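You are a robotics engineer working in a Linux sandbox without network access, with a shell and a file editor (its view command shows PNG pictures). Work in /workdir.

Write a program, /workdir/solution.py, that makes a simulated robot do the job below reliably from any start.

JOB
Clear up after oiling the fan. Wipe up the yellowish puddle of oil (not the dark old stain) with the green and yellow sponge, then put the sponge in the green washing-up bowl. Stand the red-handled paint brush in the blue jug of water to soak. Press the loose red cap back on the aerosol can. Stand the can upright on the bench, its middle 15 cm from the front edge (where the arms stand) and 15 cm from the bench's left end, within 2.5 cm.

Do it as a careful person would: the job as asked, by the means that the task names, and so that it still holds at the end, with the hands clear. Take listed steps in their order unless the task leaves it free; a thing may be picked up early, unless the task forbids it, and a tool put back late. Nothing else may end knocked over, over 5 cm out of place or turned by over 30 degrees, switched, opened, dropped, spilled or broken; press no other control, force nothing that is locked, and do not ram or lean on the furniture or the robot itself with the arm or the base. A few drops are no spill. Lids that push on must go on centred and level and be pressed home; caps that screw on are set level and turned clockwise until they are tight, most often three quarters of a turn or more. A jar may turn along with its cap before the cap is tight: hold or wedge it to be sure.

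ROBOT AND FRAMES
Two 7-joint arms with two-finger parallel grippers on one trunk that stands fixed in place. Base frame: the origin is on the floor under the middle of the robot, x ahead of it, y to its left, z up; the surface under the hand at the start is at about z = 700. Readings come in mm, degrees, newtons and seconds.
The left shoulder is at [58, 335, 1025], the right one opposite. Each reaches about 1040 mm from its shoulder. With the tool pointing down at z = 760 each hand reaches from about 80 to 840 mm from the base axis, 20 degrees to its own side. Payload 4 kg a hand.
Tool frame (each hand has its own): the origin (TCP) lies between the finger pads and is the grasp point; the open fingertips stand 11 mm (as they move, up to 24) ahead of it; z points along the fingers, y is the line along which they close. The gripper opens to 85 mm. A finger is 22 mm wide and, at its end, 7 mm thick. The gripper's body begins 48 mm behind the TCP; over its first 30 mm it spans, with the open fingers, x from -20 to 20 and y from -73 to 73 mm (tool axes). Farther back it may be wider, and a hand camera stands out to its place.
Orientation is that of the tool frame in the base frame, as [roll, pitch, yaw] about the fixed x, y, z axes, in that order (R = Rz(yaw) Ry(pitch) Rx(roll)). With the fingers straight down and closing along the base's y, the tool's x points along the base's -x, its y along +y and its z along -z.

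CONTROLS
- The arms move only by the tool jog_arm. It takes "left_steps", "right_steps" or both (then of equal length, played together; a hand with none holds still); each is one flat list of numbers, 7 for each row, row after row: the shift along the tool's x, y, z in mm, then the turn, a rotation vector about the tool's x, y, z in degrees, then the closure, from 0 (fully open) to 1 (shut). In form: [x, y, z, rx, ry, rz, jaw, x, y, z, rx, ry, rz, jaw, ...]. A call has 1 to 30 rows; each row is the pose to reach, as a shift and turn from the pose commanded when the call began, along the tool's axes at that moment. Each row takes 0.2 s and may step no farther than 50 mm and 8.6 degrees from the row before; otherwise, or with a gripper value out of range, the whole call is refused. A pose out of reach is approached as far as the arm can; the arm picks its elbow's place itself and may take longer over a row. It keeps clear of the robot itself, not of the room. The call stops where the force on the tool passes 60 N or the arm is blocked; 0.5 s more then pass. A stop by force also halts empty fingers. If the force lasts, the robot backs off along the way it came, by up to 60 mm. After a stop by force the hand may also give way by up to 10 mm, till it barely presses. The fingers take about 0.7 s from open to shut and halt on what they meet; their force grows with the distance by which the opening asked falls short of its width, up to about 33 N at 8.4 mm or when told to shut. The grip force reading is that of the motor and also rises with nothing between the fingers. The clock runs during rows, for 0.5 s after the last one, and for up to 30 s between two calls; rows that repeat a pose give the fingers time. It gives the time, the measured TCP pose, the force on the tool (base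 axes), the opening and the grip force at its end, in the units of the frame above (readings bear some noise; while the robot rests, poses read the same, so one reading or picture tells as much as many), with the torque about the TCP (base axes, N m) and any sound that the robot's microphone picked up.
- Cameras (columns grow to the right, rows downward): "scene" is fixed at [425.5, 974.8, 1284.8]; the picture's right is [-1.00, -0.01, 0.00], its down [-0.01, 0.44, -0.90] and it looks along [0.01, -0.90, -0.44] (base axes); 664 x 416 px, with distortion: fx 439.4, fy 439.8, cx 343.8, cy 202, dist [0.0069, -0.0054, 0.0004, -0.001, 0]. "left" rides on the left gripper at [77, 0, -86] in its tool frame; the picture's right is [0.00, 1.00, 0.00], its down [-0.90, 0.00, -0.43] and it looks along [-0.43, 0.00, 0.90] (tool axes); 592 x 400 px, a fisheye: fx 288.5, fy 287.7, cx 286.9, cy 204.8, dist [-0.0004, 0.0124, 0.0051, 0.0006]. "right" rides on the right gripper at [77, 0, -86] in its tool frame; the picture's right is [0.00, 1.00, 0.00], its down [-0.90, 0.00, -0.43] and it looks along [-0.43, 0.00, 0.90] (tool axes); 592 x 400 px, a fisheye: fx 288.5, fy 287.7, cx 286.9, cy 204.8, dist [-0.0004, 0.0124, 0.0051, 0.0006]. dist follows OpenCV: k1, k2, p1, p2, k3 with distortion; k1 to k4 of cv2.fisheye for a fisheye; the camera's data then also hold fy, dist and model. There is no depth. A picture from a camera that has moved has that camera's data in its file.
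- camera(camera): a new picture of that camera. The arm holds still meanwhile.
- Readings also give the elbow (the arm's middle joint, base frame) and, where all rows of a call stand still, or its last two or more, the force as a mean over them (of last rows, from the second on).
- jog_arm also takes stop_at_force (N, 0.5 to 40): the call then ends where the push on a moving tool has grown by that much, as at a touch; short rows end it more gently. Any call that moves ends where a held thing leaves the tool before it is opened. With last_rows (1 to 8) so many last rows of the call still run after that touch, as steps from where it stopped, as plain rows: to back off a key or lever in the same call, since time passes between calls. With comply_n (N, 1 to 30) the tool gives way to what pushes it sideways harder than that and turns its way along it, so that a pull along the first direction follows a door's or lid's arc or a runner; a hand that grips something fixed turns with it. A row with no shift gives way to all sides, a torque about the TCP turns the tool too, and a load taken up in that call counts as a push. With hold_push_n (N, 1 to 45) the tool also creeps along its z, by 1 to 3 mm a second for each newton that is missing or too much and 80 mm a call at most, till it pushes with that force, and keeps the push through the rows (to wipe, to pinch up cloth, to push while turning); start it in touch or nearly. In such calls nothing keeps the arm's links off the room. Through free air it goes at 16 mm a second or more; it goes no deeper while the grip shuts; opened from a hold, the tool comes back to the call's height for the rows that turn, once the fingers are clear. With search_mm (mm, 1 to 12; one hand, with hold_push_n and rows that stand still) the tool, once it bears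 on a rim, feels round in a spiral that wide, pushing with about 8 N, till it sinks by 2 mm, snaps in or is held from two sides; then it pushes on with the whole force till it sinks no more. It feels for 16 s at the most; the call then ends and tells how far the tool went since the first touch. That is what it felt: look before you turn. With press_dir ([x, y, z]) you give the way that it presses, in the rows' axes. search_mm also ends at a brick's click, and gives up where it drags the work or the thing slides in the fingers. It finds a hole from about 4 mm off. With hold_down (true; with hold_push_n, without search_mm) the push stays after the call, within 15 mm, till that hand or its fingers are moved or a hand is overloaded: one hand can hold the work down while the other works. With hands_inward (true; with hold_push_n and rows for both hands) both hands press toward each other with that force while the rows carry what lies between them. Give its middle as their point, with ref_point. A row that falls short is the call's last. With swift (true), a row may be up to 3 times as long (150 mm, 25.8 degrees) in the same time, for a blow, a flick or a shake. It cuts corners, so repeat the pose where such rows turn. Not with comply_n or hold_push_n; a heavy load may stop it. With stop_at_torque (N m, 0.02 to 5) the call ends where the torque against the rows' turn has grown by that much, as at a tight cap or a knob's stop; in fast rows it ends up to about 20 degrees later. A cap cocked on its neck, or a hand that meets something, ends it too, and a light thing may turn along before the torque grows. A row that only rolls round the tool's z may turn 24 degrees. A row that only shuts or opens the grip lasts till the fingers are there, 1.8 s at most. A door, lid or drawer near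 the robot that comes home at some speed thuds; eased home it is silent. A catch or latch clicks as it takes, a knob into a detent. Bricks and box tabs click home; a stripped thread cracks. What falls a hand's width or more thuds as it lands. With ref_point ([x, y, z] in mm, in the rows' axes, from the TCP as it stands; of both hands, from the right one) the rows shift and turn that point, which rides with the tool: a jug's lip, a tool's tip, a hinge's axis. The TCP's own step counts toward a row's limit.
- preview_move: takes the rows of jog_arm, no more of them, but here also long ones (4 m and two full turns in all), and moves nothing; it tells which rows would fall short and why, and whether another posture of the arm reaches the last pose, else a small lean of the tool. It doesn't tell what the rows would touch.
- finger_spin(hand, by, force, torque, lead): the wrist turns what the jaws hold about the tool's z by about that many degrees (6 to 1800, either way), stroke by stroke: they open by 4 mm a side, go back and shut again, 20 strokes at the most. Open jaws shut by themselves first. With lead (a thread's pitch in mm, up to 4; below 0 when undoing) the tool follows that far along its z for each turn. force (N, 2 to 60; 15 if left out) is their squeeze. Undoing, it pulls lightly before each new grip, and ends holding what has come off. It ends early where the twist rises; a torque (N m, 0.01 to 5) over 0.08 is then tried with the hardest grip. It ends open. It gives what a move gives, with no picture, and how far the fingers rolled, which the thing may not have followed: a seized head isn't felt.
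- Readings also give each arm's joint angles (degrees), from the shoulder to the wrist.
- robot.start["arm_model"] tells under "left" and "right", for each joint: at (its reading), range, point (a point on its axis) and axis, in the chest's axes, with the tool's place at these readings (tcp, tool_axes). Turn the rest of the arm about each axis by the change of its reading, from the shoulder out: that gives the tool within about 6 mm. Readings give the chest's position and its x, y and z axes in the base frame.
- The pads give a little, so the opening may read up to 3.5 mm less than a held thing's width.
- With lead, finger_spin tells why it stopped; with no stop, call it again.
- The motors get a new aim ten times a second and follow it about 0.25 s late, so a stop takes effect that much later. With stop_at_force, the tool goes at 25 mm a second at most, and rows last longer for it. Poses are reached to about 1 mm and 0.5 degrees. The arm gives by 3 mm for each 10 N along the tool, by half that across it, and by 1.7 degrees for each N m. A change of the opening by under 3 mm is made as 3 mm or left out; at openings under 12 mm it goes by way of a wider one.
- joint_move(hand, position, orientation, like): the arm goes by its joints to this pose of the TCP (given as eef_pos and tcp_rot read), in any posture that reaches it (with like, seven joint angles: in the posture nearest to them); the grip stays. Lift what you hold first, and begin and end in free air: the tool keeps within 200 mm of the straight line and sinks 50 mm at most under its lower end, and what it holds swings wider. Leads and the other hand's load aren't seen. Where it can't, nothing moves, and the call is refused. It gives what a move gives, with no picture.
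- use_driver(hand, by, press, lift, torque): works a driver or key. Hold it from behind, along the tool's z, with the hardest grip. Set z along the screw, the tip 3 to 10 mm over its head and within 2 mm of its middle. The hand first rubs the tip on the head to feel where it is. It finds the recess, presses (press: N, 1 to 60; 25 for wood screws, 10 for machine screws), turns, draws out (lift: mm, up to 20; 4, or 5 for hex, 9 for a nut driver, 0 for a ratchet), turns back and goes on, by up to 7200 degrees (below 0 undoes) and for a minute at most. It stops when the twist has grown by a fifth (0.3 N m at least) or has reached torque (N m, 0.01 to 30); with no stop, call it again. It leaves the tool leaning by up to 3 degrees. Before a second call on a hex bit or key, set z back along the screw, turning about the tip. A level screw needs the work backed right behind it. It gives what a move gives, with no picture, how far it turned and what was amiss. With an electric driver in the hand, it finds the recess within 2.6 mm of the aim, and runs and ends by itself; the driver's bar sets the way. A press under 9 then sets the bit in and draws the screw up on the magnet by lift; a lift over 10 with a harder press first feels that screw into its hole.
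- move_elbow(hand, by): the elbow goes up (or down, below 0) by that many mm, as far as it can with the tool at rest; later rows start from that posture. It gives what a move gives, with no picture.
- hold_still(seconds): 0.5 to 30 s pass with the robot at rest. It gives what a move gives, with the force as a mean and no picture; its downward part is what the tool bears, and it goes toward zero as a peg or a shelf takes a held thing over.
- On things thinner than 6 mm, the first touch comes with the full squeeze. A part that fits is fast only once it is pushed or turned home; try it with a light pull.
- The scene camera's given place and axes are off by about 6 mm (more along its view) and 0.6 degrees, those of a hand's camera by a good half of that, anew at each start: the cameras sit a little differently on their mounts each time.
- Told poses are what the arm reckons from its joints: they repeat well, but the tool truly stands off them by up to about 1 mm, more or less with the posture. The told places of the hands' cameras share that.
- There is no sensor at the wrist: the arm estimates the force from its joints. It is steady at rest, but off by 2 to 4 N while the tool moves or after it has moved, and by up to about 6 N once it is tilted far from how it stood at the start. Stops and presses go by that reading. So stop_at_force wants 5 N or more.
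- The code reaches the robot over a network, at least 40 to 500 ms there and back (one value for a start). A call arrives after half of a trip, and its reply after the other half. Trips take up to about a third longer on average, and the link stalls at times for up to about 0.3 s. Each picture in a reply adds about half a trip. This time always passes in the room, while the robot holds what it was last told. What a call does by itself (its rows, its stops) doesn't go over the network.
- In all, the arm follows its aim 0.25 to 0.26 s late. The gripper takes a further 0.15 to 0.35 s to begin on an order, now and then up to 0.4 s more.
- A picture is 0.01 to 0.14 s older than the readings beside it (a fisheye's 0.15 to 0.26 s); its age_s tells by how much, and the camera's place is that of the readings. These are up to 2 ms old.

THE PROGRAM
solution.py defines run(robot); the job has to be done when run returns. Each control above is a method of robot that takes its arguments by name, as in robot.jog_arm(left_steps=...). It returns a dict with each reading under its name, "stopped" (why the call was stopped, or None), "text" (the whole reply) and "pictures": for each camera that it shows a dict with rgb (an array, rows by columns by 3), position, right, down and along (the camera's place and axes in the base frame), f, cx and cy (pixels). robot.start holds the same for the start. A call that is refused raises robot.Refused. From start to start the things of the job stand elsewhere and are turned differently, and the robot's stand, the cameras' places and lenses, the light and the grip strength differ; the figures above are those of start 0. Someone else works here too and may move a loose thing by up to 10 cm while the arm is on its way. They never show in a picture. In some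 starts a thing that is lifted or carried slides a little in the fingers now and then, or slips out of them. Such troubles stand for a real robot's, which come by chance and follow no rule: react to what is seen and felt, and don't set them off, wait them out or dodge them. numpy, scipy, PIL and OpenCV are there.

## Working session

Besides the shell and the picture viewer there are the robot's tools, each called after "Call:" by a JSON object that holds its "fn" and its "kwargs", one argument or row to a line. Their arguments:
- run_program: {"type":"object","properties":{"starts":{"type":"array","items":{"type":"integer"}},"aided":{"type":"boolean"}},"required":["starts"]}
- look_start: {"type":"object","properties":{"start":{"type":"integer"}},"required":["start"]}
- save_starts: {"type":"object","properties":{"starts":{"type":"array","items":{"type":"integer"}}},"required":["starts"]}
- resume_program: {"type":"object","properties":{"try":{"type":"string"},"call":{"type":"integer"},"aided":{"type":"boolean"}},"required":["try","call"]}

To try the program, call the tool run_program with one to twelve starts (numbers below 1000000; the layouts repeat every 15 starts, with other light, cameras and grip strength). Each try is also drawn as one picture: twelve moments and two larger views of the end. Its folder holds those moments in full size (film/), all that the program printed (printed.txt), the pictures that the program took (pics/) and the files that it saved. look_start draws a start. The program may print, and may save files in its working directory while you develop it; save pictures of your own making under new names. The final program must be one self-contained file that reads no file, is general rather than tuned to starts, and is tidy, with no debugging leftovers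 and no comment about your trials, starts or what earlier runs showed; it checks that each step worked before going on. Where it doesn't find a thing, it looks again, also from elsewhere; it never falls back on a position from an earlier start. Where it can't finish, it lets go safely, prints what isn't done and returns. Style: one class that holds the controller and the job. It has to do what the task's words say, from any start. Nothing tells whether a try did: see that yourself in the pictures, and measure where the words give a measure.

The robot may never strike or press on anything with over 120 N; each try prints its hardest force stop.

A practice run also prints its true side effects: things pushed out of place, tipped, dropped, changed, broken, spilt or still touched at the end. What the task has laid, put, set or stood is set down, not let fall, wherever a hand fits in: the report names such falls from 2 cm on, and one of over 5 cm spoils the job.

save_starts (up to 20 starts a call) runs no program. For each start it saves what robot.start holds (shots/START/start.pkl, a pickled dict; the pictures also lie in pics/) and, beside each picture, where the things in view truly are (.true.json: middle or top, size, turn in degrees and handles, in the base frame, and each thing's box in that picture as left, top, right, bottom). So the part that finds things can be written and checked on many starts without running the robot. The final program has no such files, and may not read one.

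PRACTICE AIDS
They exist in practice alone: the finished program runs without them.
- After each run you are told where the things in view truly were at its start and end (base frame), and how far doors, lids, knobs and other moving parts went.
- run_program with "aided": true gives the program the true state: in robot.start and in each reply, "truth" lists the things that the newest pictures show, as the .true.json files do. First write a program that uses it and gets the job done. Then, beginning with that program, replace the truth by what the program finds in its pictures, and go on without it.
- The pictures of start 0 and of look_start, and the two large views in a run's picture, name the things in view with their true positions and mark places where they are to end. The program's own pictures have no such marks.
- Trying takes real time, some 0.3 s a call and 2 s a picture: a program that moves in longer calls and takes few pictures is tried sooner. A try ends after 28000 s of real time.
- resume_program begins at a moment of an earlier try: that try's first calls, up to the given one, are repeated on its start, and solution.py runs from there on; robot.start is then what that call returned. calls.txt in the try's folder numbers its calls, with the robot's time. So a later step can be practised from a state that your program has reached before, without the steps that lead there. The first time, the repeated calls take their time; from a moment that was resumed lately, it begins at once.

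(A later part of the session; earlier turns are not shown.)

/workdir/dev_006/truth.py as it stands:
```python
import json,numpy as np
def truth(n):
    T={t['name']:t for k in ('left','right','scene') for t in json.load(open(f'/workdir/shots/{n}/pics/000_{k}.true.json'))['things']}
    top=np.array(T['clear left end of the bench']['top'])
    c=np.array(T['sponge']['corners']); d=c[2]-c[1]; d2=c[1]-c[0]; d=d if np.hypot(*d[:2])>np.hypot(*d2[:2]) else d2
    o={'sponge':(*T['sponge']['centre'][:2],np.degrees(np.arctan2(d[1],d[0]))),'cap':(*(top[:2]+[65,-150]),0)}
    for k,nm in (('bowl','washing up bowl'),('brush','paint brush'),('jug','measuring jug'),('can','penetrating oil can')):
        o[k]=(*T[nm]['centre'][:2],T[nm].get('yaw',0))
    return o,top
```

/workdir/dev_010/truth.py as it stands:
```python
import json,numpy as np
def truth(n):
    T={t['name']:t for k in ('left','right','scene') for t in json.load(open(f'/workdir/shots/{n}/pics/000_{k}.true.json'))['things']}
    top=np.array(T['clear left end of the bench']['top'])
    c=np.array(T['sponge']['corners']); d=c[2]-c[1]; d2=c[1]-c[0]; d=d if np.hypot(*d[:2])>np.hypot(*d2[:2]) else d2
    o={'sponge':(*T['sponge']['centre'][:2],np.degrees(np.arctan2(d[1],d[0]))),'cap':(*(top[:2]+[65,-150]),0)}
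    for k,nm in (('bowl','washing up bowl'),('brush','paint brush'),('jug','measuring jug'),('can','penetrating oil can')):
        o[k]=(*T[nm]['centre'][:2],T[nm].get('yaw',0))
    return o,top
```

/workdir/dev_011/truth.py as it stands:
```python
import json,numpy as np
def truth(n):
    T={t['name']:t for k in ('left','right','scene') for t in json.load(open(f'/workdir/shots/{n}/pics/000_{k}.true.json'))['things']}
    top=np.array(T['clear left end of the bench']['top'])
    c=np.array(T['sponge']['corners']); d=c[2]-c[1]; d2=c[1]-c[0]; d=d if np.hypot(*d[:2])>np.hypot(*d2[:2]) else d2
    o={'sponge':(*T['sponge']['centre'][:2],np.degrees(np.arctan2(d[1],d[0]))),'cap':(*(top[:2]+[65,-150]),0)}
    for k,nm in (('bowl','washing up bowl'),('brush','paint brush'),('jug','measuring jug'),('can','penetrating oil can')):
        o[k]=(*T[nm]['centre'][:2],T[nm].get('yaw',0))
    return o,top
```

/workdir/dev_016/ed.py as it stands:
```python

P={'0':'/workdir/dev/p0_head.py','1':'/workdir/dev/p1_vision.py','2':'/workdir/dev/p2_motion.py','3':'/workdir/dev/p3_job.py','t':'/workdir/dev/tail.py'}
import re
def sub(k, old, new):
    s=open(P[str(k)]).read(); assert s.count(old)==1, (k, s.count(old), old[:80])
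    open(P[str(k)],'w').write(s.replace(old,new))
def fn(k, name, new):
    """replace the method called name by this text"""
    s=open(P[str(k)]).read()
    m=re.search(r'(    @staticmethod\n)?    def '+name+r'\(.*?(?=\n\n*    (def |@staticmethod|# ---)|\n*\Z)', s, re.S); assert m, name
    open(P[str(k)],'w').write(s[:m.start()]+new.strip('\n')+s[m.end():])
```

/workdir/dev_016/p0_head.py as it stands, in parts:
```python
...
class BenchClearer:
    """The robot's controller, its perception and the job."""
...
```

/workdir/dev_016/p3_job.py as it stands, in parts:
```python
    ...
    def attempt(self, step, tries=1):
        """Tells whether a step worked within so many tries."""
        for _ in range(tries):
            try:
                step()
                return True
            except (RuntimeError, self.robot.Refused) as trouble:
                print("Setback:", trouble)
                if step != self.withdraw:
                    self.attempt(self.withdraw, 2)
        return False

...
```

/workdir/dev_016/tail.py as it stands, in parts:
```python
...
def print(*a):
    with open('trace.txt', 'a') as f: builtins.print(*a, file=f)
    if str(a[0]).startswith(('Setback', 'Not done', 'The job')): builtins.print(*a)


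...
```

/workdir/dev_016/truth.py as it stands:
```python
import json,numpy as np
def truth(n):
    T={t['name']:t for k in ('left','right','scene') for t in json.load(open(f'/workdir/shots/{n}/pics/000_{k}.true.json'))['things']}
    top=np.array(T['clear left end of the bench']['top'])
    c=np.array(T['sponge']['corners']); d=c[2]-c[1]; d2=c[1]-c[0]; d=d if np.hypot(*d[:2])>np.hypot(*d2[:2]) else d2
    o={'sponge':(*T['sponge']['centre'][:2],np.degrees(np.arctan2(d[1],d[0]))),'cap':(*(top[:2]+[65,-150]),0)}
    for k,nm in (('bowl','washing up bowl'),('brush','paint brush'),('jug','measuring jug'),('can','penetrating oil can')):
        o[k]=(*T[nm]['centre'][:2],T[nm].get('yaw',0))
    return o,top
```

Call:
{"fn": "run_program", "kwargs": {
  "starts": [124,125,126,127,128,129,130,131,132,133,134,135]
}}

```text
start 124: the program ran to its end; ended at 286 s after 168 calls; force stops 0; side effects: none; picture: runs/016_start124/film.png
truly, at the start (base frame, mm): sponge middle [638.0, -92.0, 716.0]; washing up bowl middle [833.0, 305.0, 775.0], turned 9.0 degrees; paint brush middle [660.0, -180.0, 708.0], turned 5.0 degrees; measuring jug middle [522.0, -334.0, 772.0], turned -170.0 degrees; penetrating oil can middle [405.0, -55.0, 781.0], turned 131.0 degrees; clear left end of the bench top [525.0, 180.0, 700.0], turned -90.0 degrees; lid middle [590.0, 30.0, 723.0], turned -90.0 degrees
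truly, at the end (base frame, mm): sponge middle [825.0, 305.0, 720.0]; washing up bowl middle [833.0, 305.0, 775.0], turned 9.0 degrees; paint brush middle [548.0, -314.0, 802.0], turned -122.0 degrees; measuring jug middle [522.0, -334.0, 772.0], turned -170.0 degrees; penetrating oil can middle [420.0, 301.0, 781.0], turned 130.0 degrees; clear left end of the bench top [525.0, 180.0, 700.0], turned -90.0 degrees; lid middle [420.0, 301.0, 853.0], turned -102.0 degrees; black sling bag middle [631.0, -646.0, 722.0]; fifth rim clip of the small front guard middle [755.0, -604.0, 779.0], turned to 70.0 degrees (shut 0.0, open 70.0); fourth rim clip of the small front guard middle [747.0, -373.0, 779.0], turned to 70.0 degrees (shut 0.0, open 70.0)
truly, parts that move: fifth rim clip of the small front guard turns from 0 (shut) to 70 (open) degrees: 70 at the start, 70 to 70 on the way, 70 at the end; fourth rim clip of the small front guard turns from 0 (shut) to 70 (open) degrees: 70 at the start, 70 to 70 on the way, 70 at the end; third rim clip of the small front guard turns from 0 (shut) to 70 (open) degrees: 70 at the start, 70 to 70 on the way, 70 at the end; left leg of the lap table turns from 0 (shut) to 97 (open) degrees: -0 at the start, -0 to -0 on the way, -0 at the end; first rim clip of the small front guard turns from 0 (shut) to 70 (open) degrees: 70 at the start, 70 to 70 on the way, 70 at the end
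The job is done.

start 125: the program ran to its end; ended at 302 s after 172 calls; force stops 0; side effects: none; picture: runs/016_start125/film.png
truly, at the start (base frame, mm): sponge middle [612.0, -194.0, 716.0]; washing up bowl middle [863.0, 53.0, 775.0], turned 94.0 degrees; paint brush middle [660.0, -280.0, 708.0], turned 5.0 degrees; measuring jug middle [340.0, -377.0, 772.0], turned 105.0 degrees; penetrating oil can middle [450.0, -170.0, 781.0], turned -90.0 degrees; clear left end of the bench top [525.0, 80.0, 700.0], turned -90.0 degrees; lid middle [590.0, -70.0, 723.0], turned -90.0 degrees; fourth rim clip of the small front guard middle [747.0, -473.0, 779.0], turned to 70.0 degrees (shut 0.0, open 70.0)
truly, at the end (base frame, mm): sponge middle [863.0, 53.0, 720.0]; washing up bowl middle [863.0, 53.0, 775.0], turned 94.0 degrees; paint brush middle [349.0, -371.0, 802.0], turned -109.0 degrees; measuring jug middle [340.0, -377.0, 772.0], turned 105.0 degrees; penetrating oil can middle [421.0, 197.0, 781.0], turned -90.0 degrees; clear left end of the bench top [525.0, 80.0, 700.0], turned -90.0 degrees; lid middle [421.0, 197.0, 853.0], turned -91.0 degrees; fourth rim clip of the small front guard middle [747.0, -473.0, 779.0], turned to 70.0 degrees (shut 0.0, open 70.0); black sling bag middle [631.0, -746.0, 722.0]; fifth rim clip of the small front guard middle [755.0, -704.0, 779.0], turned to 70.0 degrees (shut 0.0, open 70.0)
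truly, parts that move: fourth rim clip of the small front guard turns from 0 (shut) to 70 (open) degrees: 70 at the start, 70 to 70 on the way, 70 at the end; fifth rim clip of the small front guard turns from 0 (shut) to 70 (open) degrees: 70 at the start, 70 to 70 on the way, 70 at the end; third rim clip of the small front guard turns from 0 (shut) to 70 (open) degrees: 70 at the start, 70 to 70 on the way, 70 at the end
The job is done.

start 126: the program ran to its end; ended at 359 s after 190 calls; force stops 0; side effects: none; picture: runs/016_start126/film.png
truly, at the start (base frame, mm): sponge middle [830.0, -247.0, 716.0]; washing up bowl middle [728.0, 248.0, 775.0], turned -174.0 degrees; paint brush middle [672.0, -191.0, 708.0], turned -165.0 degrees; measuring jug middle [361.0, -380.0, 772.0], turned 123.0 degrees; penetrating oil can middle [301.0, -94.0, 781.0], turned -112.0 degrees; clear left end of the bench top [475.0, 130.0, 700.0], turned -90.0 degrees
truly, at the end (base frame, mm): sponge middle [722.0, 253.0, 720.0]; washing up bowl middle [728.0, 248.0, 775.0], turned -174.0 degrees; paint brush middle [365.0, -413.0, 801.0], turned 77.0 degrees; measuring jug middle [361.0, -380.0, 772.0], turned 123.0 degrees; penetrating oil can middle [374.0, 252.0, 781.0], turned -112.0 degrees; clear left end of the bench top [475.0, 130.0, 700.0], turned -90.0 degrees; lid middle [374.0, 252.0, 853.0], turned -119.0 degrees; fourth rim clip of the small front guard middle [697.0, -423.0, 779.0], turned to 70.0 degrees (shut 0.0, open 70.0); fifth rim clip of the small front guard middle [705.0, -654.0, 779.0], turned to 70.0 degrees (shut 0.0, open 70.0); black sling bag middle [581.0, -696.0, 722.0]
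truly, parts that move: fourth rim clip of the small front guard turns from 0 (shut) to 70 (open) degrees: 70 at the start, 70 to 70 on the way, 70 at the end; fifth rim clip of the small front guard turns from 0 (shut) to 70 (open) degrees: 70 at the start, 70 to 70 on the way, 70 at the end; third rim clip of the small front guard turns from 0 (shut) to 70 (open) degrees: 70 at the start, 70 to 70 on the way, 70 at the end
The job is done.

start 127: the program ran to its end; ended at 336 s after 191 calls; force stops 0; side effects: none; picture: runs/016_start127/film.png
truly, at the start (base frame, mm): sponge middle [771.0, 49.0, 716.0]; washing up bowl middle [840.0, 309.0, 775.0], turned 94.0 degrees; paint brush middle [652.0, -80.0, 708.0], turned 170.0 degrees; measuring jug middle [432.0, -217.0, 772.0], turned 106.0 degrees; penetrating oil can middle [433.0, 162.0, 781.0], turned -172.0 degrees; clear left end of the bench top [475.0, 180.0, 700.0], turned -90.0 degrees; lid middle [540.0, 30.0, 723.0], turned -90.0 degrees
truly, at the end (base frame, mm): washing up bowl middle [840.0, 309.0, 775.0], turned 94.0 degrees; paint brush middle [440.0, -211.0, 802.0], turned -103.0 degrees; measuring jug middle [432.0, -217.0, 772.0], turned 106.0 degrees; penetrating oil can middle [370.0, 301.0, 781.0], turned -172.0 degrees; clear left end of the bench top [475.0, 180.0, 700.0], turned -90.0 degrees; lid middle [370.0, 301.0, 853.0], turned -21.0 degrees; fifth rim clip of the small front guard middle [705.0, -604.0, 779.0], turned to 70.0 degrees (shut 0.0, open 70.0); black sling bag middle [581.0, -646.0, 722.0]; fourth rim clip of the small front guard middle [697.0, -373.0, 779.0], turned to 70.0 degrees (shut 0.0, open 70.0)
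truly, parts that move: fifth rim clip of the small front guard turns from 0 (shut) to 70 (open) degrees: 70 at the start, 70 to 70 on the way, 70 at the end; fourth rim clip of the small front guard turns from 0 (shut) to 70 (open) degrees: 70 at the start, 70 to 70 on the way, 70 at the end; third rim clip of the small front guard turns from 0 (shut) to 70 (open) degrees: 70 at the start, 70 to 70 on the way, 70 at the end
The job is done.

start 128: the program ran to its end; ended at 340 s after 195 calls; force stops 0; side effects: none; picture: runs/016_start128/film.png
truly, at the start (base frame, mm): sponge middle [899.0, 47.0, 716.0]; washing up bowl middle [859.0, 274.0, 775.0], turned 86.0 degrees; paint brush middle [574.0, -136.0, 708.0], turned 88.0 degrees; measuring jug middle [343.0, -323.0, 772.0], turned -110.0 degrees; penetrating oil can middle [353.0, -46.0, 781.0], turned 26.0 degrees; clear left end of the bench top [525.0, 180.0, 700.0], turned -90.0 degrees
truly, at the end (base frame, mm): washing up bowl middle [859.0, 274.0, 775.0], turned 86.0 degrees; paint brush middle [356.0, -328.0, 801.0], turned 113.0 degrees; measuring jug middle [343.0, -323.0, 772.0], turned -110.0 degrees; penetrating oil can middle [420.0, 301.0, 781.0], turned 26.0 degrees; clear left end of the bench top [525.0, 180.0, 700.0], turned -90.0 degrees; lid middle [420.0, 301.0, 853.0], turned -4.0 degrees; black sling bag middle [631.0, -646.0, 722.0]; fifth rim clip of the small front guard middle [755.0, -604.0, 779.0], turned to 70.0 degrees (shut 0.0, open 70.0); fourth rim clip of the small front guard middle [747.0, -373.0, 779.0], turned to 70.0 degrees (shut 0.0, open 70.0)
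truly, parts that move: fourth rim clip of the small front guard turns from 0 (shut) to 70 (open) degrees: 70 at the start, 70 to 70 on the way, 70 at the end; third rim clip of the small front guard turns from 0 (shut) to 70 (open) degrees: 70 at the start, 70 to 70 on the way, 70 at the end; fifth rim clip of the small front guard turns from 0 (shut) to 70 (open) degrees: 70 at the start, 70 to 70 on the way, 70 at the end; spray bottle trigger turns from 0 (shut) to 20 (open) degrees: -0 at the start, -0 to -0 on the way, -0 at the end
The job is done.

start 129: the program ran to its end; ended at 334 s after 183 calls; force stops 0; side effects: none; picture: runs/016_start129/film.png
truly, at the start (base frame, mm): sponge middle [922.0, -172.0, 716.0]; washing up bowl middle [785.0, 82.0, 775.0], turned -84.0 degrees; paint brush middle [501.0, -186.0, 708.0], turned 81.0 degrees; measuring jug middle [288.0, -357.0, 772.0], turned -88.0 degrees; penetrating oil can middle [287.0, -99.0, 781.0], turned 137.0 degrees; clear left end of the bench top [475.0, 130.0, 700.0], turned -90.0 degrees
truly, at the end (base frame, mm): sponge middle [795.0, 77.0, 720.0]; washing up bowl middle [785.0, 82.0, 775.0], turned -84.0 degrees; paint brush middle [282.0, -361.0, 800.0], turned 72.0 degrees; measuring jug middle [288.0, -357.0, 772.0], turned -88.0 degrees; penetrating oil can middle [370.0, 252.0, 781.0], turned 137.0 degrees; clear left end of the bench top [475.0, 130.0, 700.0], turned -90.0 degrees; lid middle [370.0, 252.0, 853.0], turned -69.0 degrees; fourth rim clip of the small front guard middle [697.0, -423.0, 779.0], turned to 70.0 degrees (shut 0.0, open 70.0); fifth rim clip of the small front guard middle [705.0, -654.0, 779.0], turned to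 70.0 degrees (shut 0.0, open 70.0); black sling bag middle [581.0, -696.0, 722.0]
truly, parts that move: fourth rim clip of the small front guard turns from 0 (shut) to 70 (open) degrees: 70 at the start, 70 to 70 on the way, 70 at the end; fifth rim clip of the small front guard turns from 0 (shut) to 70 (open) degrees: 70 at the start, 70 to 70 on the way, 70 at the end; third rim clip of the small front guard turns from 0 (shut) to 70 (open) degrees: 70 at the start, 70 to 70 on the way, 70 at the end; spray bottle trigger turns from 0 (shut) to 20 (open) degrees: -0 at the start, -0 to -0 on the way, -0 at the end
The job is done.

start 130: the program ran to its end; ended at 380 s after 179 calls; force stops 0; side effects: none; picture: runs/016_start130/film.png
truly, at the start (base frame, mm): sponge middle [784.0, -280.0, 716.0]; washing up bowl middle [747.0, 237.0, 775.0], turned 2.0 degrees; paint brush middle [600.0, -178.0, 708.0], turned 122.0 degrees; measuring jug middle [356.0, -484.0, 772.0], turned 30.0 degrees; penetrating oil can middle [435.0, -107.0, 781.0], turned -51.0 degrees; clear left end of the bench top [475.0, 130.0, 700.0], turned -90.0 degrees; lid middle [540.0, -20.0, 723.0], turned -90.0 degrees
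truly, at the end (base frame, mm): washing up bowl middle [747.0, 237.0, 775.0], turned 2.0 degrees; paint brush middle [334.0, -510.0, 801.0], turned 67.0 degrees; measuring jug middle [356.0, -484.0, 772.0], turned 30.0 degrees; penetrating oil can middle [373.0, 251.0, 781.0], turned -51.0 degrees; clear left end of the bench top [475.0, 130.0, 700.0], turned -90.0 degrees; lid middle [373.0, 251.0, 853.0], turned -97.0 degrees; fourth rim clip of the small front guard middle [697.0, -423.0, 779.0], turned to 70.0 degrees (shut 0.0, open 70.0); fifth rim clip of the small front guard middle [705.0, -654.0, 779.0], turned to 70.0 degrees (shut 0.0, open 70.0); black sling bag middle [581.0, -696.0, 722.0]
truly, parts that move: fourth rim clip of the small front guard turns from 0 (shut) to 70 (open) degrees: 70 at the start, 70 to 70 on the way, 70 at the end; fifth rim clip of the small front guard turns from 0 (shut) to 70 (open) degrees: 70 at the start, 70 to 70 on the way, 70 at the end; third rim clip of the small front guard turns from 0 (shut) to 70 (open) degrees: 70 at the start, 70 to 70 on the way, 70 at the end; second rim clip of the small front guard turns from 0 (shut) to 70 (open) degrees: 70 at the start, 70 to 70 on the way, 70 at the end
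The job is done.

start 131: the program ran to its end; ended at 412 s after 178 calls; force stops 0; side effects: none; picture: runs/016_start131/film.png
truly, at the start (base frame, mm): sponge middle [554.0, 110.0, 716.0]; washing up bowl middle [740.0, 223.0, 775.0], turned -2.0 degrees; paint brush middle [682.0, -174.0, 708.0], turned -2.0 degrees; measuring jug middle [336.0, -301.0, 772.0], turned -94.0 degrees; penetrating oil can middle [283.0, -116.0, 781.0], turned -159.0 degrees; clear left end of the bench top [475.0, 130.0, 700.0], turned -90.0 degrees; lid middle [540.0, -20.0, 723.0], turned -90.0 degrees
truly, at the end (base frame, mm): sponge middle [715.0, 225.0, 720.0]; washing up bowl middle [740.0, 223.0, 775.0], turned -2.0 degrees; paint brush middle [337.0, -307.0, 802.0], turned 94.0 degrees; measuring jug middle [336.0, -301.0, 772.0], turned -94.0 degrees; penetrating oil can middle [371.0, 250.0, 781.0], turned -159.0 degrees; clear left end of the bench top [475.0, 130.0, 700.0], turned -90.0 degrees; lid middle [371.0, 250.0, 853.0], turned -71.0 degrees; fourth rim clip of the small front guard middle [697.0, -423.0, 779.0], turned to 70.0 degrees (shut 0.0, open 70.0); fifth rim clip of the small front guard middle [705.0, -654.0, 779.0], turned to 70.0 degrees (shut 0.0, open 70.0); black sling bag middle [581.0, -696.0, 722.0]
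truly, parts that move: fourth rim clip of the small front guard turns from 0 (shut) to 70 (open) degrees: 70 at the start, 70 to 70 on the way, 70 at the end; fifth rim clip of the small front guard turns from 0 (shut) to 70 (open) degrees: 70 at the start, 70 to 70 on the way, 70 at the end; third rim clip of the small front guard turns from 0 (shut) to 70 (open) degrees: 70 at the start, 70 to 70 on the way, 70 at the end
The job is done.

start 132: the program ran to its end; ended at 347 s after 183 calls; force stops 0; side effects: none; picture: runs/016_start132/film.png
truly, at the start (base frame, mm): sponge middle [671.0, -285.0, 716.0]; washing up bowl middle [821.0, 126.0, 775.0], turned -180.0 degrees; paint brush middle [679.0, -172.0, 708.0], turned 0.0 degrees; measuring jug middle [507.0, -355.0, 772.0], turned 21.0 degrees; penetrating oil can middle [349.0, -111.0, 781.0], turned 46.0 degrees; clear left end of the bench top [475.0, 130.0, 700.0], turned -90.0 degrees; lid middle [540.0, -20.0, 723.0], turned -90.0 degrees
truly, at the end (base frame, mm): washing up bowl middle [821.0, 126.0, 775.0], turned -180.0 degrees; paint brush middle [501.0, -341.0, 802.0], turned -114.0 degrees; measuring jug middle [507.0, -355.0, 772.0], turned 21.0 degrees; penetrating oil can middle [371.0, 251.0, 781.0], turned 49.0 degrees; clear left end of the bench top [475.0, 130.0, 700.0], turned -90.0 degrees; lid middle [371.0, 251.0, 853.0], turned -120.0 degrees; fourth rim clip of the small front guard middle [697.0, -423.0, 779.0], turned to 70.0 degrees (shut 0.0, open 70.0); fifth rim clip of the small front guard middle [705.0, -654.0, 779.0], turned to 70.0 degrees (shut 0.0, open 70.0); black sling bag middle [581.0, -696.0, 722.0]
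truly, parts that move: fourth rim clip of the small front guard turns from 0 (shut) to 70 (open) degrees: 70 at the start, 70 to 70 on the way, 70 at the end; fifth rim clip of the small front guard turns from 0 (shut) to 70 (open) degrees: 70 at the start, 70 to 70 on the way, 70 at the end; third rim clip of the small front guard turns from 0 (shut) to 70 (open) degrees: 70 at the start, 70 to 70 on the way, 70 at the end; first rim clip of the small front guard turns from 0 (shut) to 70 (open) degrees: 70 at the start, 70 to 70 on the way, 70 at the end; left leg of the lap table turns from 0 (shut) to 97 (open) degrees: -0 at the start, -0 to -0 on the way, -0 at the end
The job is done.

start 133: the program ran to its end; ended at 306 s after 170 calls; force stops 0; side effects: none; picture: runs/016_start133/film.png
truly, at the start (base frame, mm): sponge middle [757.0, -160.0, 716.0]; washing up bowl middle [684.0, 212.0, 775.0], turned -174.0 degrees; paint brush middle [598.0, -241.0, 708.0], turned 88.0 degrees; measuring jug middle [285.0, -474.0, 772.0], turned 79.0 degrees; penetrating oil can middle [351.0, -169.0, 781.0], turned -171.0 degrees; clear left end of the bench top [475.0, 80.0, 700.0], turned -90.0 degrees; fourth rim clip of the small front guard middle [697.0, -473.0, 779.0], turned to 70.0 degrees (shut 0.0, open 70.0); lid middle [540.0, -70.0, 723.0], turned -90.0 degrees
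truly, at the end (base frame, mm): sponge middle [686.0, 183.0, 720.0]; washing up bowl middle [684.0, 212.0, 775.0], turned -174.0 degrees; paint brush middle [298.0, -476.0, 800.0], turned -141.0 degrees; measuring jug middle [285.0, -474.0, 772.0], turned 79.0 degrees; penetrating oil can middle [372.0, 199.0, 781.0], turned -171.0 degrees; clear left end of the bench top [475.0, 80.0, 700.0], turned -90.0 degrees; fourth rim clip of the small front guard middle [697.0, -473.0, 779.0], turned to 70.0 degrees (shut 0.0, open 70.0); lid middle [372.0, 199.0, 853.0], turned -79.0 degrees; fifth rim clip of the small front guard middle [705.0, -704.0, 779.0], turned to 70.0 degrees (shut 0.0, open 70.0); black sling bag middle [581.0, -746.0, 722.0]
truly, parts that move: fourth rim clip of the small front guard turns from 0 (shut) to 70 (open) degrees: 70 at the start, 70 to 70 on the way, 70 at the end; fifth rim clip of the small front guard turns from 0 (shut) to 70 (open) degrees: 70 at the start, 70 to 70 on the way, 70 at the end; third rim clip of the small front guard turns from 0 (shut) to 70 (open) degrees: 70 at the start, 70 to 70 on the way, 70 at the end
The job is done.

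start 134: the program ran to its end; ended at 387 s after 199 calls; force stops 0; side effects: none; picture: runs/016_start134/film.png
truly, at the start (base frame, mm): sponge middle [819.0, -134.0, 716.0]; washing up bowl middle [856.0, 208.0, 775.0], turned 171.0 degrees; paint brush middle [728.0, -228.0, 708.0], turned -13.0 degrees; measuring jug middle [426.0, -542.0, 772.0], turned -56.0 degrees; penetrating oil can middle [458.0, -91.0, 781.0], turned 49.0 degrees; clear left end of the bench top [525.0, 130.0, 700.0], turned -90.0 degrees
truly, at the end (base frame, mm): sponge middle [839.0, 222.0, 720.0]; washing up bowl middle [856.0, 208.0, 775.0], turned 171.0 degrees; paint brush middle [415.0, -550.0, 800.0], turned 82.0 degrees; measuring jug middle [426.0, -542.0, 772.0], turned -56.0 degrees; penetrating oil can middle [421.0, 253.0, 781.0], turned 48.0 degrees; clear left end of the bench top [525.0, 130.0, 700.0], turned -90.0 degrees; lid middle [421.0, 253.0, 853.0], turned -102.0 degrees; fourth rim clip of the small front guard middle [747.0, -423.0, 779.0], turned to 70.0 degrees (shut 0.0, open 70.0); black sling bag middle [631.0, -696.0, 722.0]; fifth rim clip of the small front guard middle [755.0, -654.0, 779.0], turned to 70.0 degrees (shut 0.0, open 70.0)
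truly, parts that move: fourth rim clip of the small front guard turns from 0 (shut) to 70 (open) degrees: 70 at the start, 70 to 70 on the way, 70 at the end; fifth rim clip of the small front guard turns from 0 (shut) to 70 (open) degrees: 70 at the start, 70 to 70 on the way, 70 at the end; third rim clip of the small front guard turns from 0 (shut) to 70 (open) degrees: 70 at the start, 70 to 70 on the way, 70 at the end; left leg of the lap table turns from 0 (shut) to 97 (open) degrees: -0 at the start, -0 to -0 on the way, -0 at the end
The job is done.

start 135: the program ran to its end; ended at 370 s after 195 calls; force stops 0; side effects: none; picture: runs/016_start135/film.png
truly, at the start (base frame, mm): sponge middle [726.0, -188.0, 716.0]; washing up bowl middle [666.0, 276.0, 775.0], turned -5.0 degrees; paint brush middle [561.0, -172.0, 708.0], turned 76.0 degrees; measuring jug middle [313.0, -190.0, 772.0], turned 163.0 degrees; penetrating oil can middle [441.0, -35.0, 781.0], turned -79.0 degrees; clear left end of the bench top [475.0, 180.0, 700.0], turned -90.0 degrees; lid middle [540.0, 30.0, 723.0], turned -90.0 degrees
truly, at the end (base frame, mm): sponge middle [663.0, 271.0, 720.0]; washing up bowl middle [666.0, 276.0, 775.0], turned -5.0 degrees; paint brush middle [342.0, -208.0, 801.0], turned 132.0 degrees; measuring jug middle [313.0, -190.0, 772.0], turned 163.0 degrees; penetrating oil can middle [370.0, 286.0, 781.0], turned -79.0 degrees; clear left end of the bench top [475.0, 180.0, 700.0], turned -90.0 degrees; lid middle [370.0, 286.0, 853.0], turned -79.0 degrees; fifth rim clip of the small front guard middle [705.0, -604.0, 779.0], turned to 70.0 degrees (shut 0.0, open 70.0); black sling bag middle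 [581.0, -646.0, 722.0]; fourth rim clip of the small front guard middle [697.0, -373.0, 779.0], turned to 70.0 degrees (shut 0.0, open 70.0)
truly, parts that move: fifth rim clip of the small front guard turns from 0 (shut) to 70 (open) degrees: 70 at the start, 70 to 70 on the way, 70 at the end; fourth rim clip of the small front guard turns from 0 (shut) to 70 (open) degrees: 70 at the start, 70 to 70 on the way, 70 at the end; third rim clip of the small front guard turns from 0 (shut) to 70 (open) degrees: 70 at the start, 70 to 70 on the way, 70 at the end
The job is done.
```

```bash
cd /workdir; cat dev/verify.py; python3 dev/verify.py 016; grep -n "spot_corner\|spot_puddle" runs/016_start1*/trace.txt | cut -c1-220
```

```text
"""verify.py PREFIX.. : per try, from the saved pictures alone: true puddle place (first, last close view, last film frame) and the bowl's floor"""
import sys,glob,os; sys.path.insert(0,'/workdir/dev')
from ld import *
from truth import truth
b=new(0); ims=[];lab=[]
def cut(f,c,r,z):
    p=json.load(open(f)); return np.ascontiguousarray(b.from_above(b.aim_view(p,np.zeros(6)),cv2.imread(f[:-4]+'png'),(c[0]-r,c[0]+r,c[1]-r,c[1]+r),r/60,z)[:120,:120])
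for d in sorted(sum((glob.glob(f'/workdir/runs/{p}_*') for p in sys.argv[1:]),[]),key=lambda d:int(d.split('start')[1])):
    n=int(d.split('start')[1]); o,top=truth(n%15); c=top[:2]+[-127,-111]; bowl=np.array(o['bowl'][:2]); F=sorted(f for f in glob.glob(d+'/pics/*.json') if 'scene' not in f and 'true' not in f)
    P=[np.array(json.load(open(f))['position']) for f in F]
    over=[f for f,p in zip(F,P) if np.linalg.norm(p[:2]-c)<20 and abs(p[2]-1050)<10]
    near=[f for f,p in zip(F,P) if np.linalg.norm(p[:2]-bowl)<330 and 'left' in f and (not over or f>over[-1])]
    def seen(f):
        hsv=cv2.cvtColor(cut(f,bowl,120,735),cv2.COLOR_BGR2HSV); return (hsv[...,2]>45).mean()
    near=sorted(near[2:],key=lambda f:-round(seen(f),1))
    t=[cut(over[i],c,75,700) if over else np.zeros((120,120,3),np.uint8) for i in (0,-1)]+[cut(near[0],bowl,150,735) if near else np.zeros((120,120,3),np.uint8)]
    ims.append(np.hstack(t)); lab.append(f'{n}')
mont(ims,'/tmp/m.png',4,1,lab)
runs/016_start124/trace.txt:24:  = spot_corner([v,v,v]) (270,450,700 -0d) q0.19
runs/016_start124/trace.txt:33:  = spot_puddle([v,v,v]) [738 pts [400.0, 70.0]] 
runs/016_start125/trace.txt:24:  = spot_corner([v,v,v]) (272,350,700 -0d) q0.18
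runs/016_start125/trace.txt:33:  = spot_puddle([v,v,v]) [741 pts [399.0, -31.0]] 
runs/016_start126/trace.txt:24:  = spot_corner([v,v,v]) (220,402,700 -0d) q0.19
runs/016_start126/trace.txt:33:  = spot_puddle([v,v,v]) [773 pts [351.0, 18.0]] 
runs/016_start127/trace.txt:24:  = spot_corner([v,v,v]) (220,450,700 -0d) q0.19
runs/016_start127/trace.txt:33:  = spot_puddle([v,v,v]) [790 pts [351.0, 70.0]] 
runs/016_start128/trace.txt:24:  = spot_corner([v,v,v]) (271,450,700 -0d) q0.19
runs/016_start128/trace.txt:33:  = spot_puddle([v,v,v]) [760 pts [401.0, 69.0]] 
runs/016_start129/trace.txt:24:  = spot_corner([v,v,v]) (220,400,700 -0d) q0.19
runs/016_start129/trace.txt:33:  = spot_puddle([v,v,v]) [780 pts [352.0, 20.0]] 
runs/016_start130/trace.txt:24:  = spot_corner([v,v,v]) (220,400,700 -0d) q0.19
runs/016_start130/trace.txt:33:  = spot_puddle([v,v,v]) [762 pts [351.0, 20.0]] 
runs/016_start131/trace.txt:24:  = spot_corner([v,v,v]) (220,400,700 -0d) q0.19
runs/016_start131/trace.txt:33:  = spot_puddle([v,v,v]) [777 pts [351.0, 20.0]] 
runs/016_start132/trace.txt:24:  = spot_corner([v,v,v]) (220,400,700 -0d) q0.19
runs/016_start132/trace.txt:33:  = spot_puddle([v,v,v]) [776 pts [350.0, 20.0]] 
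runs/016_start133/trace.txt:24:  = spot_corner([v,v,v]) (222,350,700 -0d) q0.18
runs/016_start133/trace.txt:33:  = spot_puddle([v,v,v]) [776 pts [353.0, -32.0]] 
runs/016_start134/trace.txt:24:  = spot_corner([v,v,v]) (270,402,700 -0d) q0.19
runs/016_start134/trace.txt:33:  = spot_puddle([v,v,v]) [739 pts [401.0, 20.0]] 
runs/016_start135/trace.txt:24:  = spot_corner([v,v,v]) (220,446,700 -0d) q0.19
runs/016_start135/trace.txt:33:  = spot_puddle([v,v,v]) [764 pts [350.0, 70.0]] 
```

View /tmp/m.png

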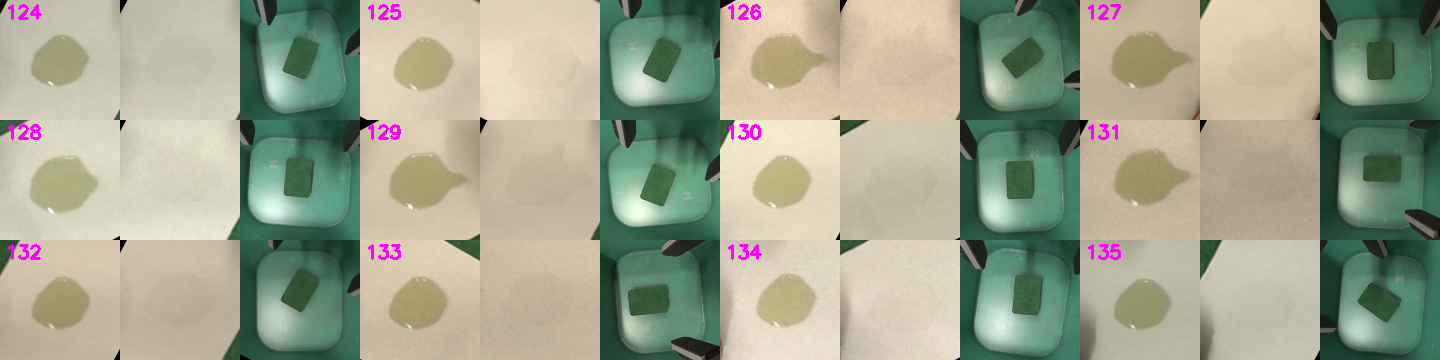

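```bash
cd /workdir; sed -n '/> stand_can/,$p' runs/016_start135/trace.txt | cut -c1-230; grep -c SLID runs/016_start1*/trace.txt
```

```text
> stand_can()
> pick(left,capped can,FINE)
#169 325s/1168 l [440.6 -38.0 943.6 0.4 0.0 -0.2] F[-0.8 -0.6 -0.3] o84.7 g0.0 q[40 35 -7 78 4 68 -47]  
#170 look left 
#171 326s/1170 l [440.6 -37.1 942.3 -0.3 -0.0 -0.1] F[0.0 0.0 -0.5] o84.7 g0.0 q[40 35 -7 78 4 68 -47]  
#172 look left 
  = relocate(capped can,v172) (440,-37,700 0d) q0.82
#173 328s/1172 l [439.8 -37.6 907.7 0.1 -0.1 0.4] F[-0.9 0.0 0.0] o84.7 g0.1 q[40 37 -6 80 4 63 -48]  
#174 331s/1175 l [441.0 -36.7 857.9 0.1 -0.1 -0.1] F[-1.8 0.1 1.0] o84.7 g0.0 q[40 40 -6 85 5 55 -48] [10] 
#175 333s/1179 l [440.9 -36.3 858.6 0.1 -0.1 -0.2] F[-1.9 0.4 1.0] o64.7 g16.7 q[40 40 -6 85 5 55 -47]  
#176 334s/1181 l [440.3 -37.1 870.5 0.1 -0.1 -0.2] F[-1.6 0.0 -2.9] o64.7 g16.0 q[40 39 -6 84 4 57 -47]  
  = pick(left,capped can,FINE) True q0.82
#178 338s/1190 l [406.1 129.1 871.2 -0.0 0.3 -0.2] F[-0.8 -5.0 2.8] o65.5 g18.7 q[25 25 -6 110 4 44 -34]  
#179 343s/1199 l [370.1 296.9 871.3 -0.1 -0.0 -0.6] F[-0.7 -4.5 4.0] o65.5 g18.0 q[1 17 -5 126 1 38 -7]  
#180 look left SLID [3.4, -0.0, 13.7][-0.0, -0.0, -0.0]
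#182 345s/1206 l [368.0 296.6 883.5 -0.0 -0.2 0.5] F[-0.4 -2.2 0.3] o65.2 g17.9 q[3 15 -5 125 2 41 -9]  
#183 look left SLID [-1.0, 0.0, 12.2][-0.0, -0.0, 0.0]
#185 347s/1210 l [368.2 297.0 896.5 0.5 -0.3 -0.3] F[0.1 -1.1 -4.3] o65.2 g18.6 q[2 13 -5 123 1 44 -8]  
#186 look left 
#187 350s/1216 l [368.9 296.4 883.9 0.0 -0.3 -0.3] F[-0.6 -1.1 -1.6] o65.2 g18.0 q[2 15 -5 124 1 41 -7] [7] {'stopped': 'TOUCH'}
#188 352s/1219 l [368.8 296.5 884.0 0.0 -0.3 -0.3] F[-0.6 -1.0 0.9] o85.3 g0.0 q[2 15 -5 124 1 41 -7]  
#189 354s/1221 l [369.1 296.6 949.2 0.0 -0.2 -0.3] F[-0.2 -2.6 -0.8] o85.3 g0.2 q[1 8 -5 118 0 54 -6]  
> inspect(left,capped can)
#191 360s/1228 l [435.8 334.7 940.7 -150.2 -0.0 -0.1] F[0.4 -0.7 1.4] o85.3 g0.0 q[-22 18 -27 108 10 56 141]  
#192 look left 
  = relocate(capped can,v192) (372,285,700 -0d) q0.92
  = relocate(capped can,v192) (372,285,700 -0d) q0.92
  = inspect(left,capped can) (372,285,700 -0d) q0.92
  = stand_can() None q0.92
> swing(left,[480.0, 520.0, 1060.0, 0.0, 0.0, 0.0])
#194 362s/1231 l [435.8 333.7 1060.3 -150.1 0.0 -0.1] F[1.1 -0.3 1.3] o85.3 g0.1 q[-24 11 -28 93 5 77 145]  
  = swing(left,[480.0, 520.0, 1060.0, 0.0, 0.0, 0.0]) True 
The job is done.
runs/016_start124/trace.txt:2
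runs/016_start125/trace.txt:1
runs/016_start126/trace.txt:3
runs/016_start127/trace.txt:1
runs/016_start128/trace.txt:2
runs/016_start129/trace.txt:3
runs/016_start130/trace.txt:1
runs/016_start131/trace.txt:2
runs/016_start132/trace.txt:2
runs/016_start133/trace.txt:2
runs/016_start134/trace.txt:3
runs/016_start135/trace.txt:3
```

View /workdir/runs/016_start135/film.png

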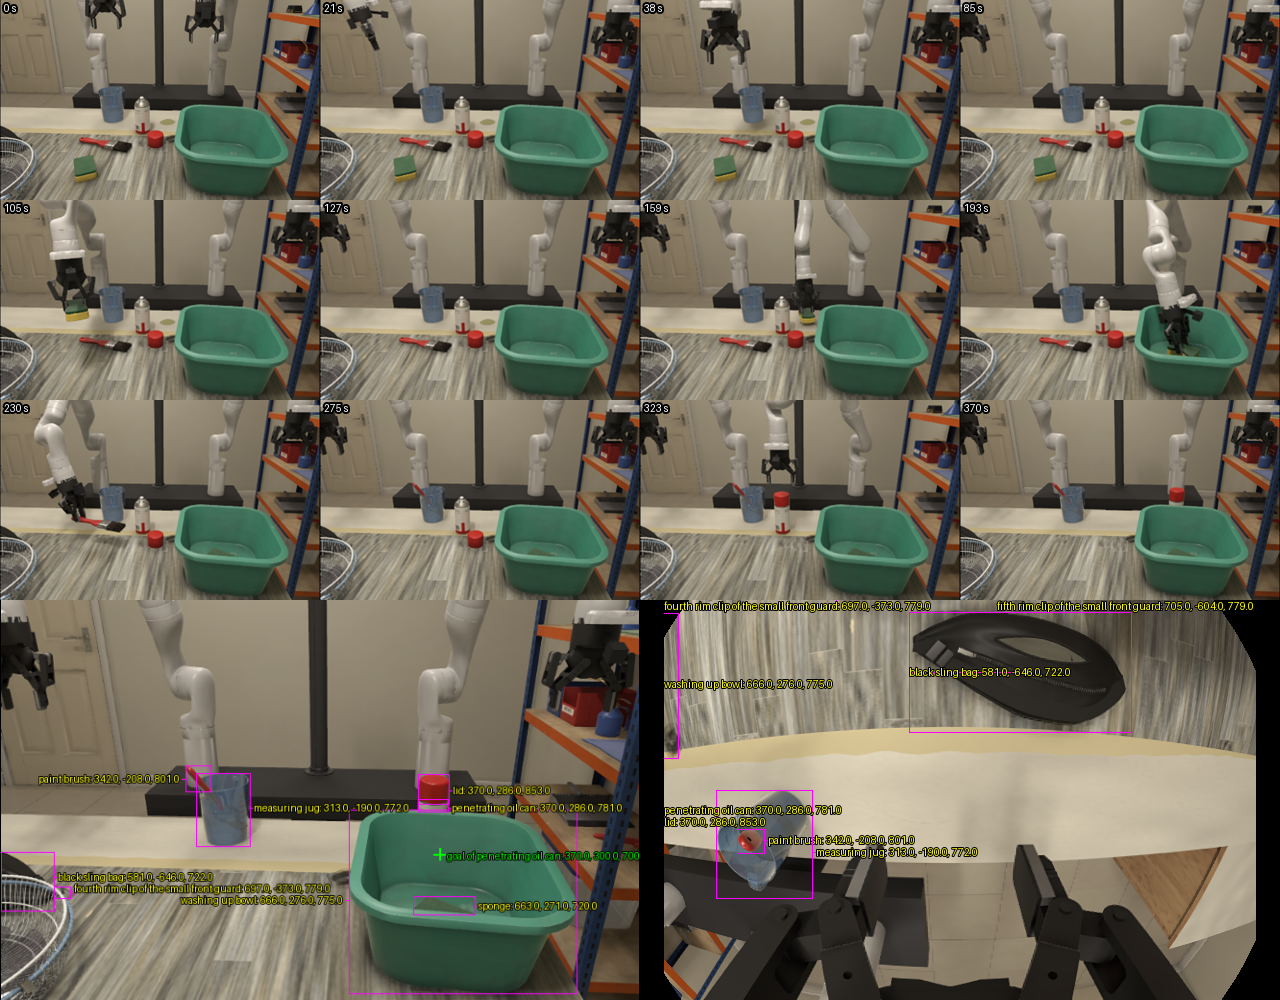

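```bash
cd /workdir; cat > dev/cans.py <<'E'
import glob,re,sys
rows=[]
for f in sorted(glob.glob('/workdir/runs/01[0-9]_*/trace.txt')+glob.glob('/workdir/runs/009_*/trace.txt')):
    t=open(f).read()
    if '> stand_can' not in t: continue
    pre,c=t.split('> stand_can',1)
    g=re.findall(r'F\[(\S+) (\S+) (\S+)\] o(6\d\.\d) g(\S+)',c)
    sl=re.findall(r'SLID (\[.*?\])',c)
    other=[s for s in re.findall(r'SLID (\[.*?\])',pre)]
    if g: rows.append((float(g[0][4]),f.split('/')[3],g[0][3],[x[2] for x in g[:4]],sl,len(other),'slipped' in pre))
for r in sorted(rows):
    if r[4] or r[6] or r[0]<16.8: print(*r)
import numpy as np
print(np.percentile([r[0] for r in rows],[0,10,50,90,100]),len(rows))
E
python3 dev/cans.py; grep SLID runs/016_start135/trace.txt
```

```text
11.1 011_start85 64.8 ['-1.1', '-4.8', '-4.6', '-3.9'] [] 2 False
12.1 013_start91 66.0 ['1.6', '-3.1', '-3.0', '-4.4'] [] 0 False
12.8 010_start67 64.9 ['1.5', '-2.0', '-1.5', '-1.3'] [] 4 False
12.9 009_start50 65.1 ['-1.6', '-4.8', '-3.1', '-3.1'] [] 1 False
13.1 011_start76 66.0 ['1.7', '-4.5', '-3.5', '-3.9'] [] 1 False
13.2 015_start120 64.7 ['-0.9', '-3.7', '-4.7', '-5.5'] [] 1 False
13.9 015_start119 64.6 ['0.7', '-3.5', '-2.0', '-4.0'] [] 3 False
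14.1 013_start95 65.0 ['1.1', '-3.8', '-2.8', '-4.5'] [] 1 False
14.5 010_start71 66.0 ['1.1', '-5.1', '-3.5', '-3.9'] [] 2 False
14.8 011_start77 65.1 ['1.7', '-2.5', '-2.7', '-2.6'] [] 3 False
15.0 016_start124 65.2 ['-1.4', '-4.9', '-3.9', '-4.4'] [] 2 False
15.7 010_start63 64.7 ['0.3', '-5.1', '-4.3', '-4.5'] [] 2 False
16.1 014_start108 65.9 ['1.8', '-2.4', '-2.2', '-2.6'] [] 2 False
16.2 009_start57 64.6 ['0.8', '-1.9', '-2.8', '-2.2'] [] 2 False
16.5 016_start126 65.6 ['0.3', '-3.7', '-4.4', '-4.2'] [] 3 False
16.7 016_start135 64.7 ['1.0', '-2.9', '2.8', '4.0'] ['[3.4, -0.0, 13.7]', '[-1.0, 0.0, 12.2]'] 1 False
17.4 013_start99 65.9 ['-0.1', '-4.2', '4.4', '5.9'] ['[7.2, 0.0, 12.6]'] 1 True
22.9 010_start74 65.6 ['0.0', '-1.8', '-2.5', '-2.7'] [] 3 True
24.8 013_start93 66.0 ['0.1', '-2.3', '-3.3', '-2.8'] [] 3 True
24.9 010_start68 64.8 ['-0.4', '-3.0', '-1.4', '-4.3'] [] 1 True
25.3 009_start49 64.8 ['-0.4', '-3.6', '3.1', '4.8'] ['[2.2, -0.0, 13.0]'] 2 True
29.1 013_start88 66.1 ['0.3', '-5.4', '3.9', '7.5'] ['[6.2, -0.0, 14.7]'] 4 True
30.1 015_start115 66.1 ['0.7', '-4.0', '3.7', '3.8'] ['[1.2, 0.0, 12.8]'] 1 False
[11.1  14.53 22.25 33.13 43.4 ] 82
#64 look left SLID [1.1, -0.0, 9.0][0.0, -0.0, -0.0]
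#180 look left SLID [3.4, -0.0, 13.7][-0.0, -0.0, -0.0]
#183 look left SLID [-1.0, 0.0, 12.2][-0.0, -0.0, 0.0]
```

```bash
cd /workdir; cat > dev/final_tail.py <<'E'


def run(robot):
    BenchClearer(robot).run()
E
cat > dev/final.sh <<'E'
#!/bin/bash
cd /workdir; cat dev/p0_head.py dev/p1_vision.py dev/p2_motion.py dev/p3_job.py dev/final_tail.py | grep -v 'self.last_score' > solution.py; python3 -c "import ast;ast.parse(open('/workdir/solution.py').read())"; wc -l solution.py
E
chmod +x dev/final.sh
cd dev; python3 - <<'E'
from ed import *
sub(3,'''            except (RuntimeError, self.robot.Refused) as trouble:
''','''            except Exception as trouble:  # whatever went wrong, the hand must get clear
''')
E
cd ..; dev/final.sh; python3 -m pyflakes solution.py 2>&1 | head; awk 'length>120' solution.py | wc -l; grep -n "print\|open(\|pickle\|truth\|last_score\|import " solution.py; python3 - <<'E'
import ast,re
s=open('/workdir/solution.py').read(); t=ast.parse(s)
names=[n.name for n in ast.walk(t) if isinstance(n,ast.FunctionDef)]+[x.id for n in t.body if isinstance(n,ast.Assign) for x in n.targets]
print([n for n in names if len(re.findall(r'\b'+n+r'\b',s))<2])
E
tail -32 solution.py
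```

```text
1475 solution.py
python3.13: No module named pyflakes
0
8:import itertools
9:from types import SimpleNamespace
11:import cv2
12:import numpy as np
13:from scipy.optimize import least_squares, minimize
14:from scipy.spatial.transform import Rotation
1456:                print("Setback:", trouble)
1471:        print("Not done: " + "; ".join(undone) if undone else "The job is done.")
['__init__']
        if not self.holds(hand, "capped can"):
            self.rise(hand, OVERHEAD_Z + 40)
        if self.load[hand]:
            self.put_aside(hand, hand)

    def attempt(self, step, tries=1):
        """Tells whether a step worked within so many tries."""
        for _ in range(tries):
            try:
                step()
                return True
            except Exception as trouble:  # whatever went wrong, the hand must get clear
                print("Setback:", trouble)
                if step != self.withdraw:
                    self.attempt(self.withdraw, 2)
        return False

    def run(self):
        steps = [("wiping up the oil", self.wipe_oil),
                 ("putting the sponge in the bowl", self.stow_sponge),
                 ("standing the brush in the jug", self.soak_brush),
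                 ("pressing the cap on the can", self.cap_can)]
        surveyed = self.attempt(self.survey, 2)
        undone = [label for label, step in steps if not (surveyed and self.attempt(step, TRIES))]
        if not (self.snapped and self.attempt(self.stand_can, TRIES)):  # the can is carried by its cap
            undone.append("standing the can in its place")
        self.attempt(lambda: self.park(self.active))
        print("Not done: " + "; ".join(undone) if undone else "The job is done.")


def run(robot):
    BenchClearer(robot).run()
```

```bash
cd /workdir; cp solution.py dev_016/final_017.py; md5sum solution.py
```

```text
f2d970735e7a628e0c4c65b8a3a9114d  solution.py
```

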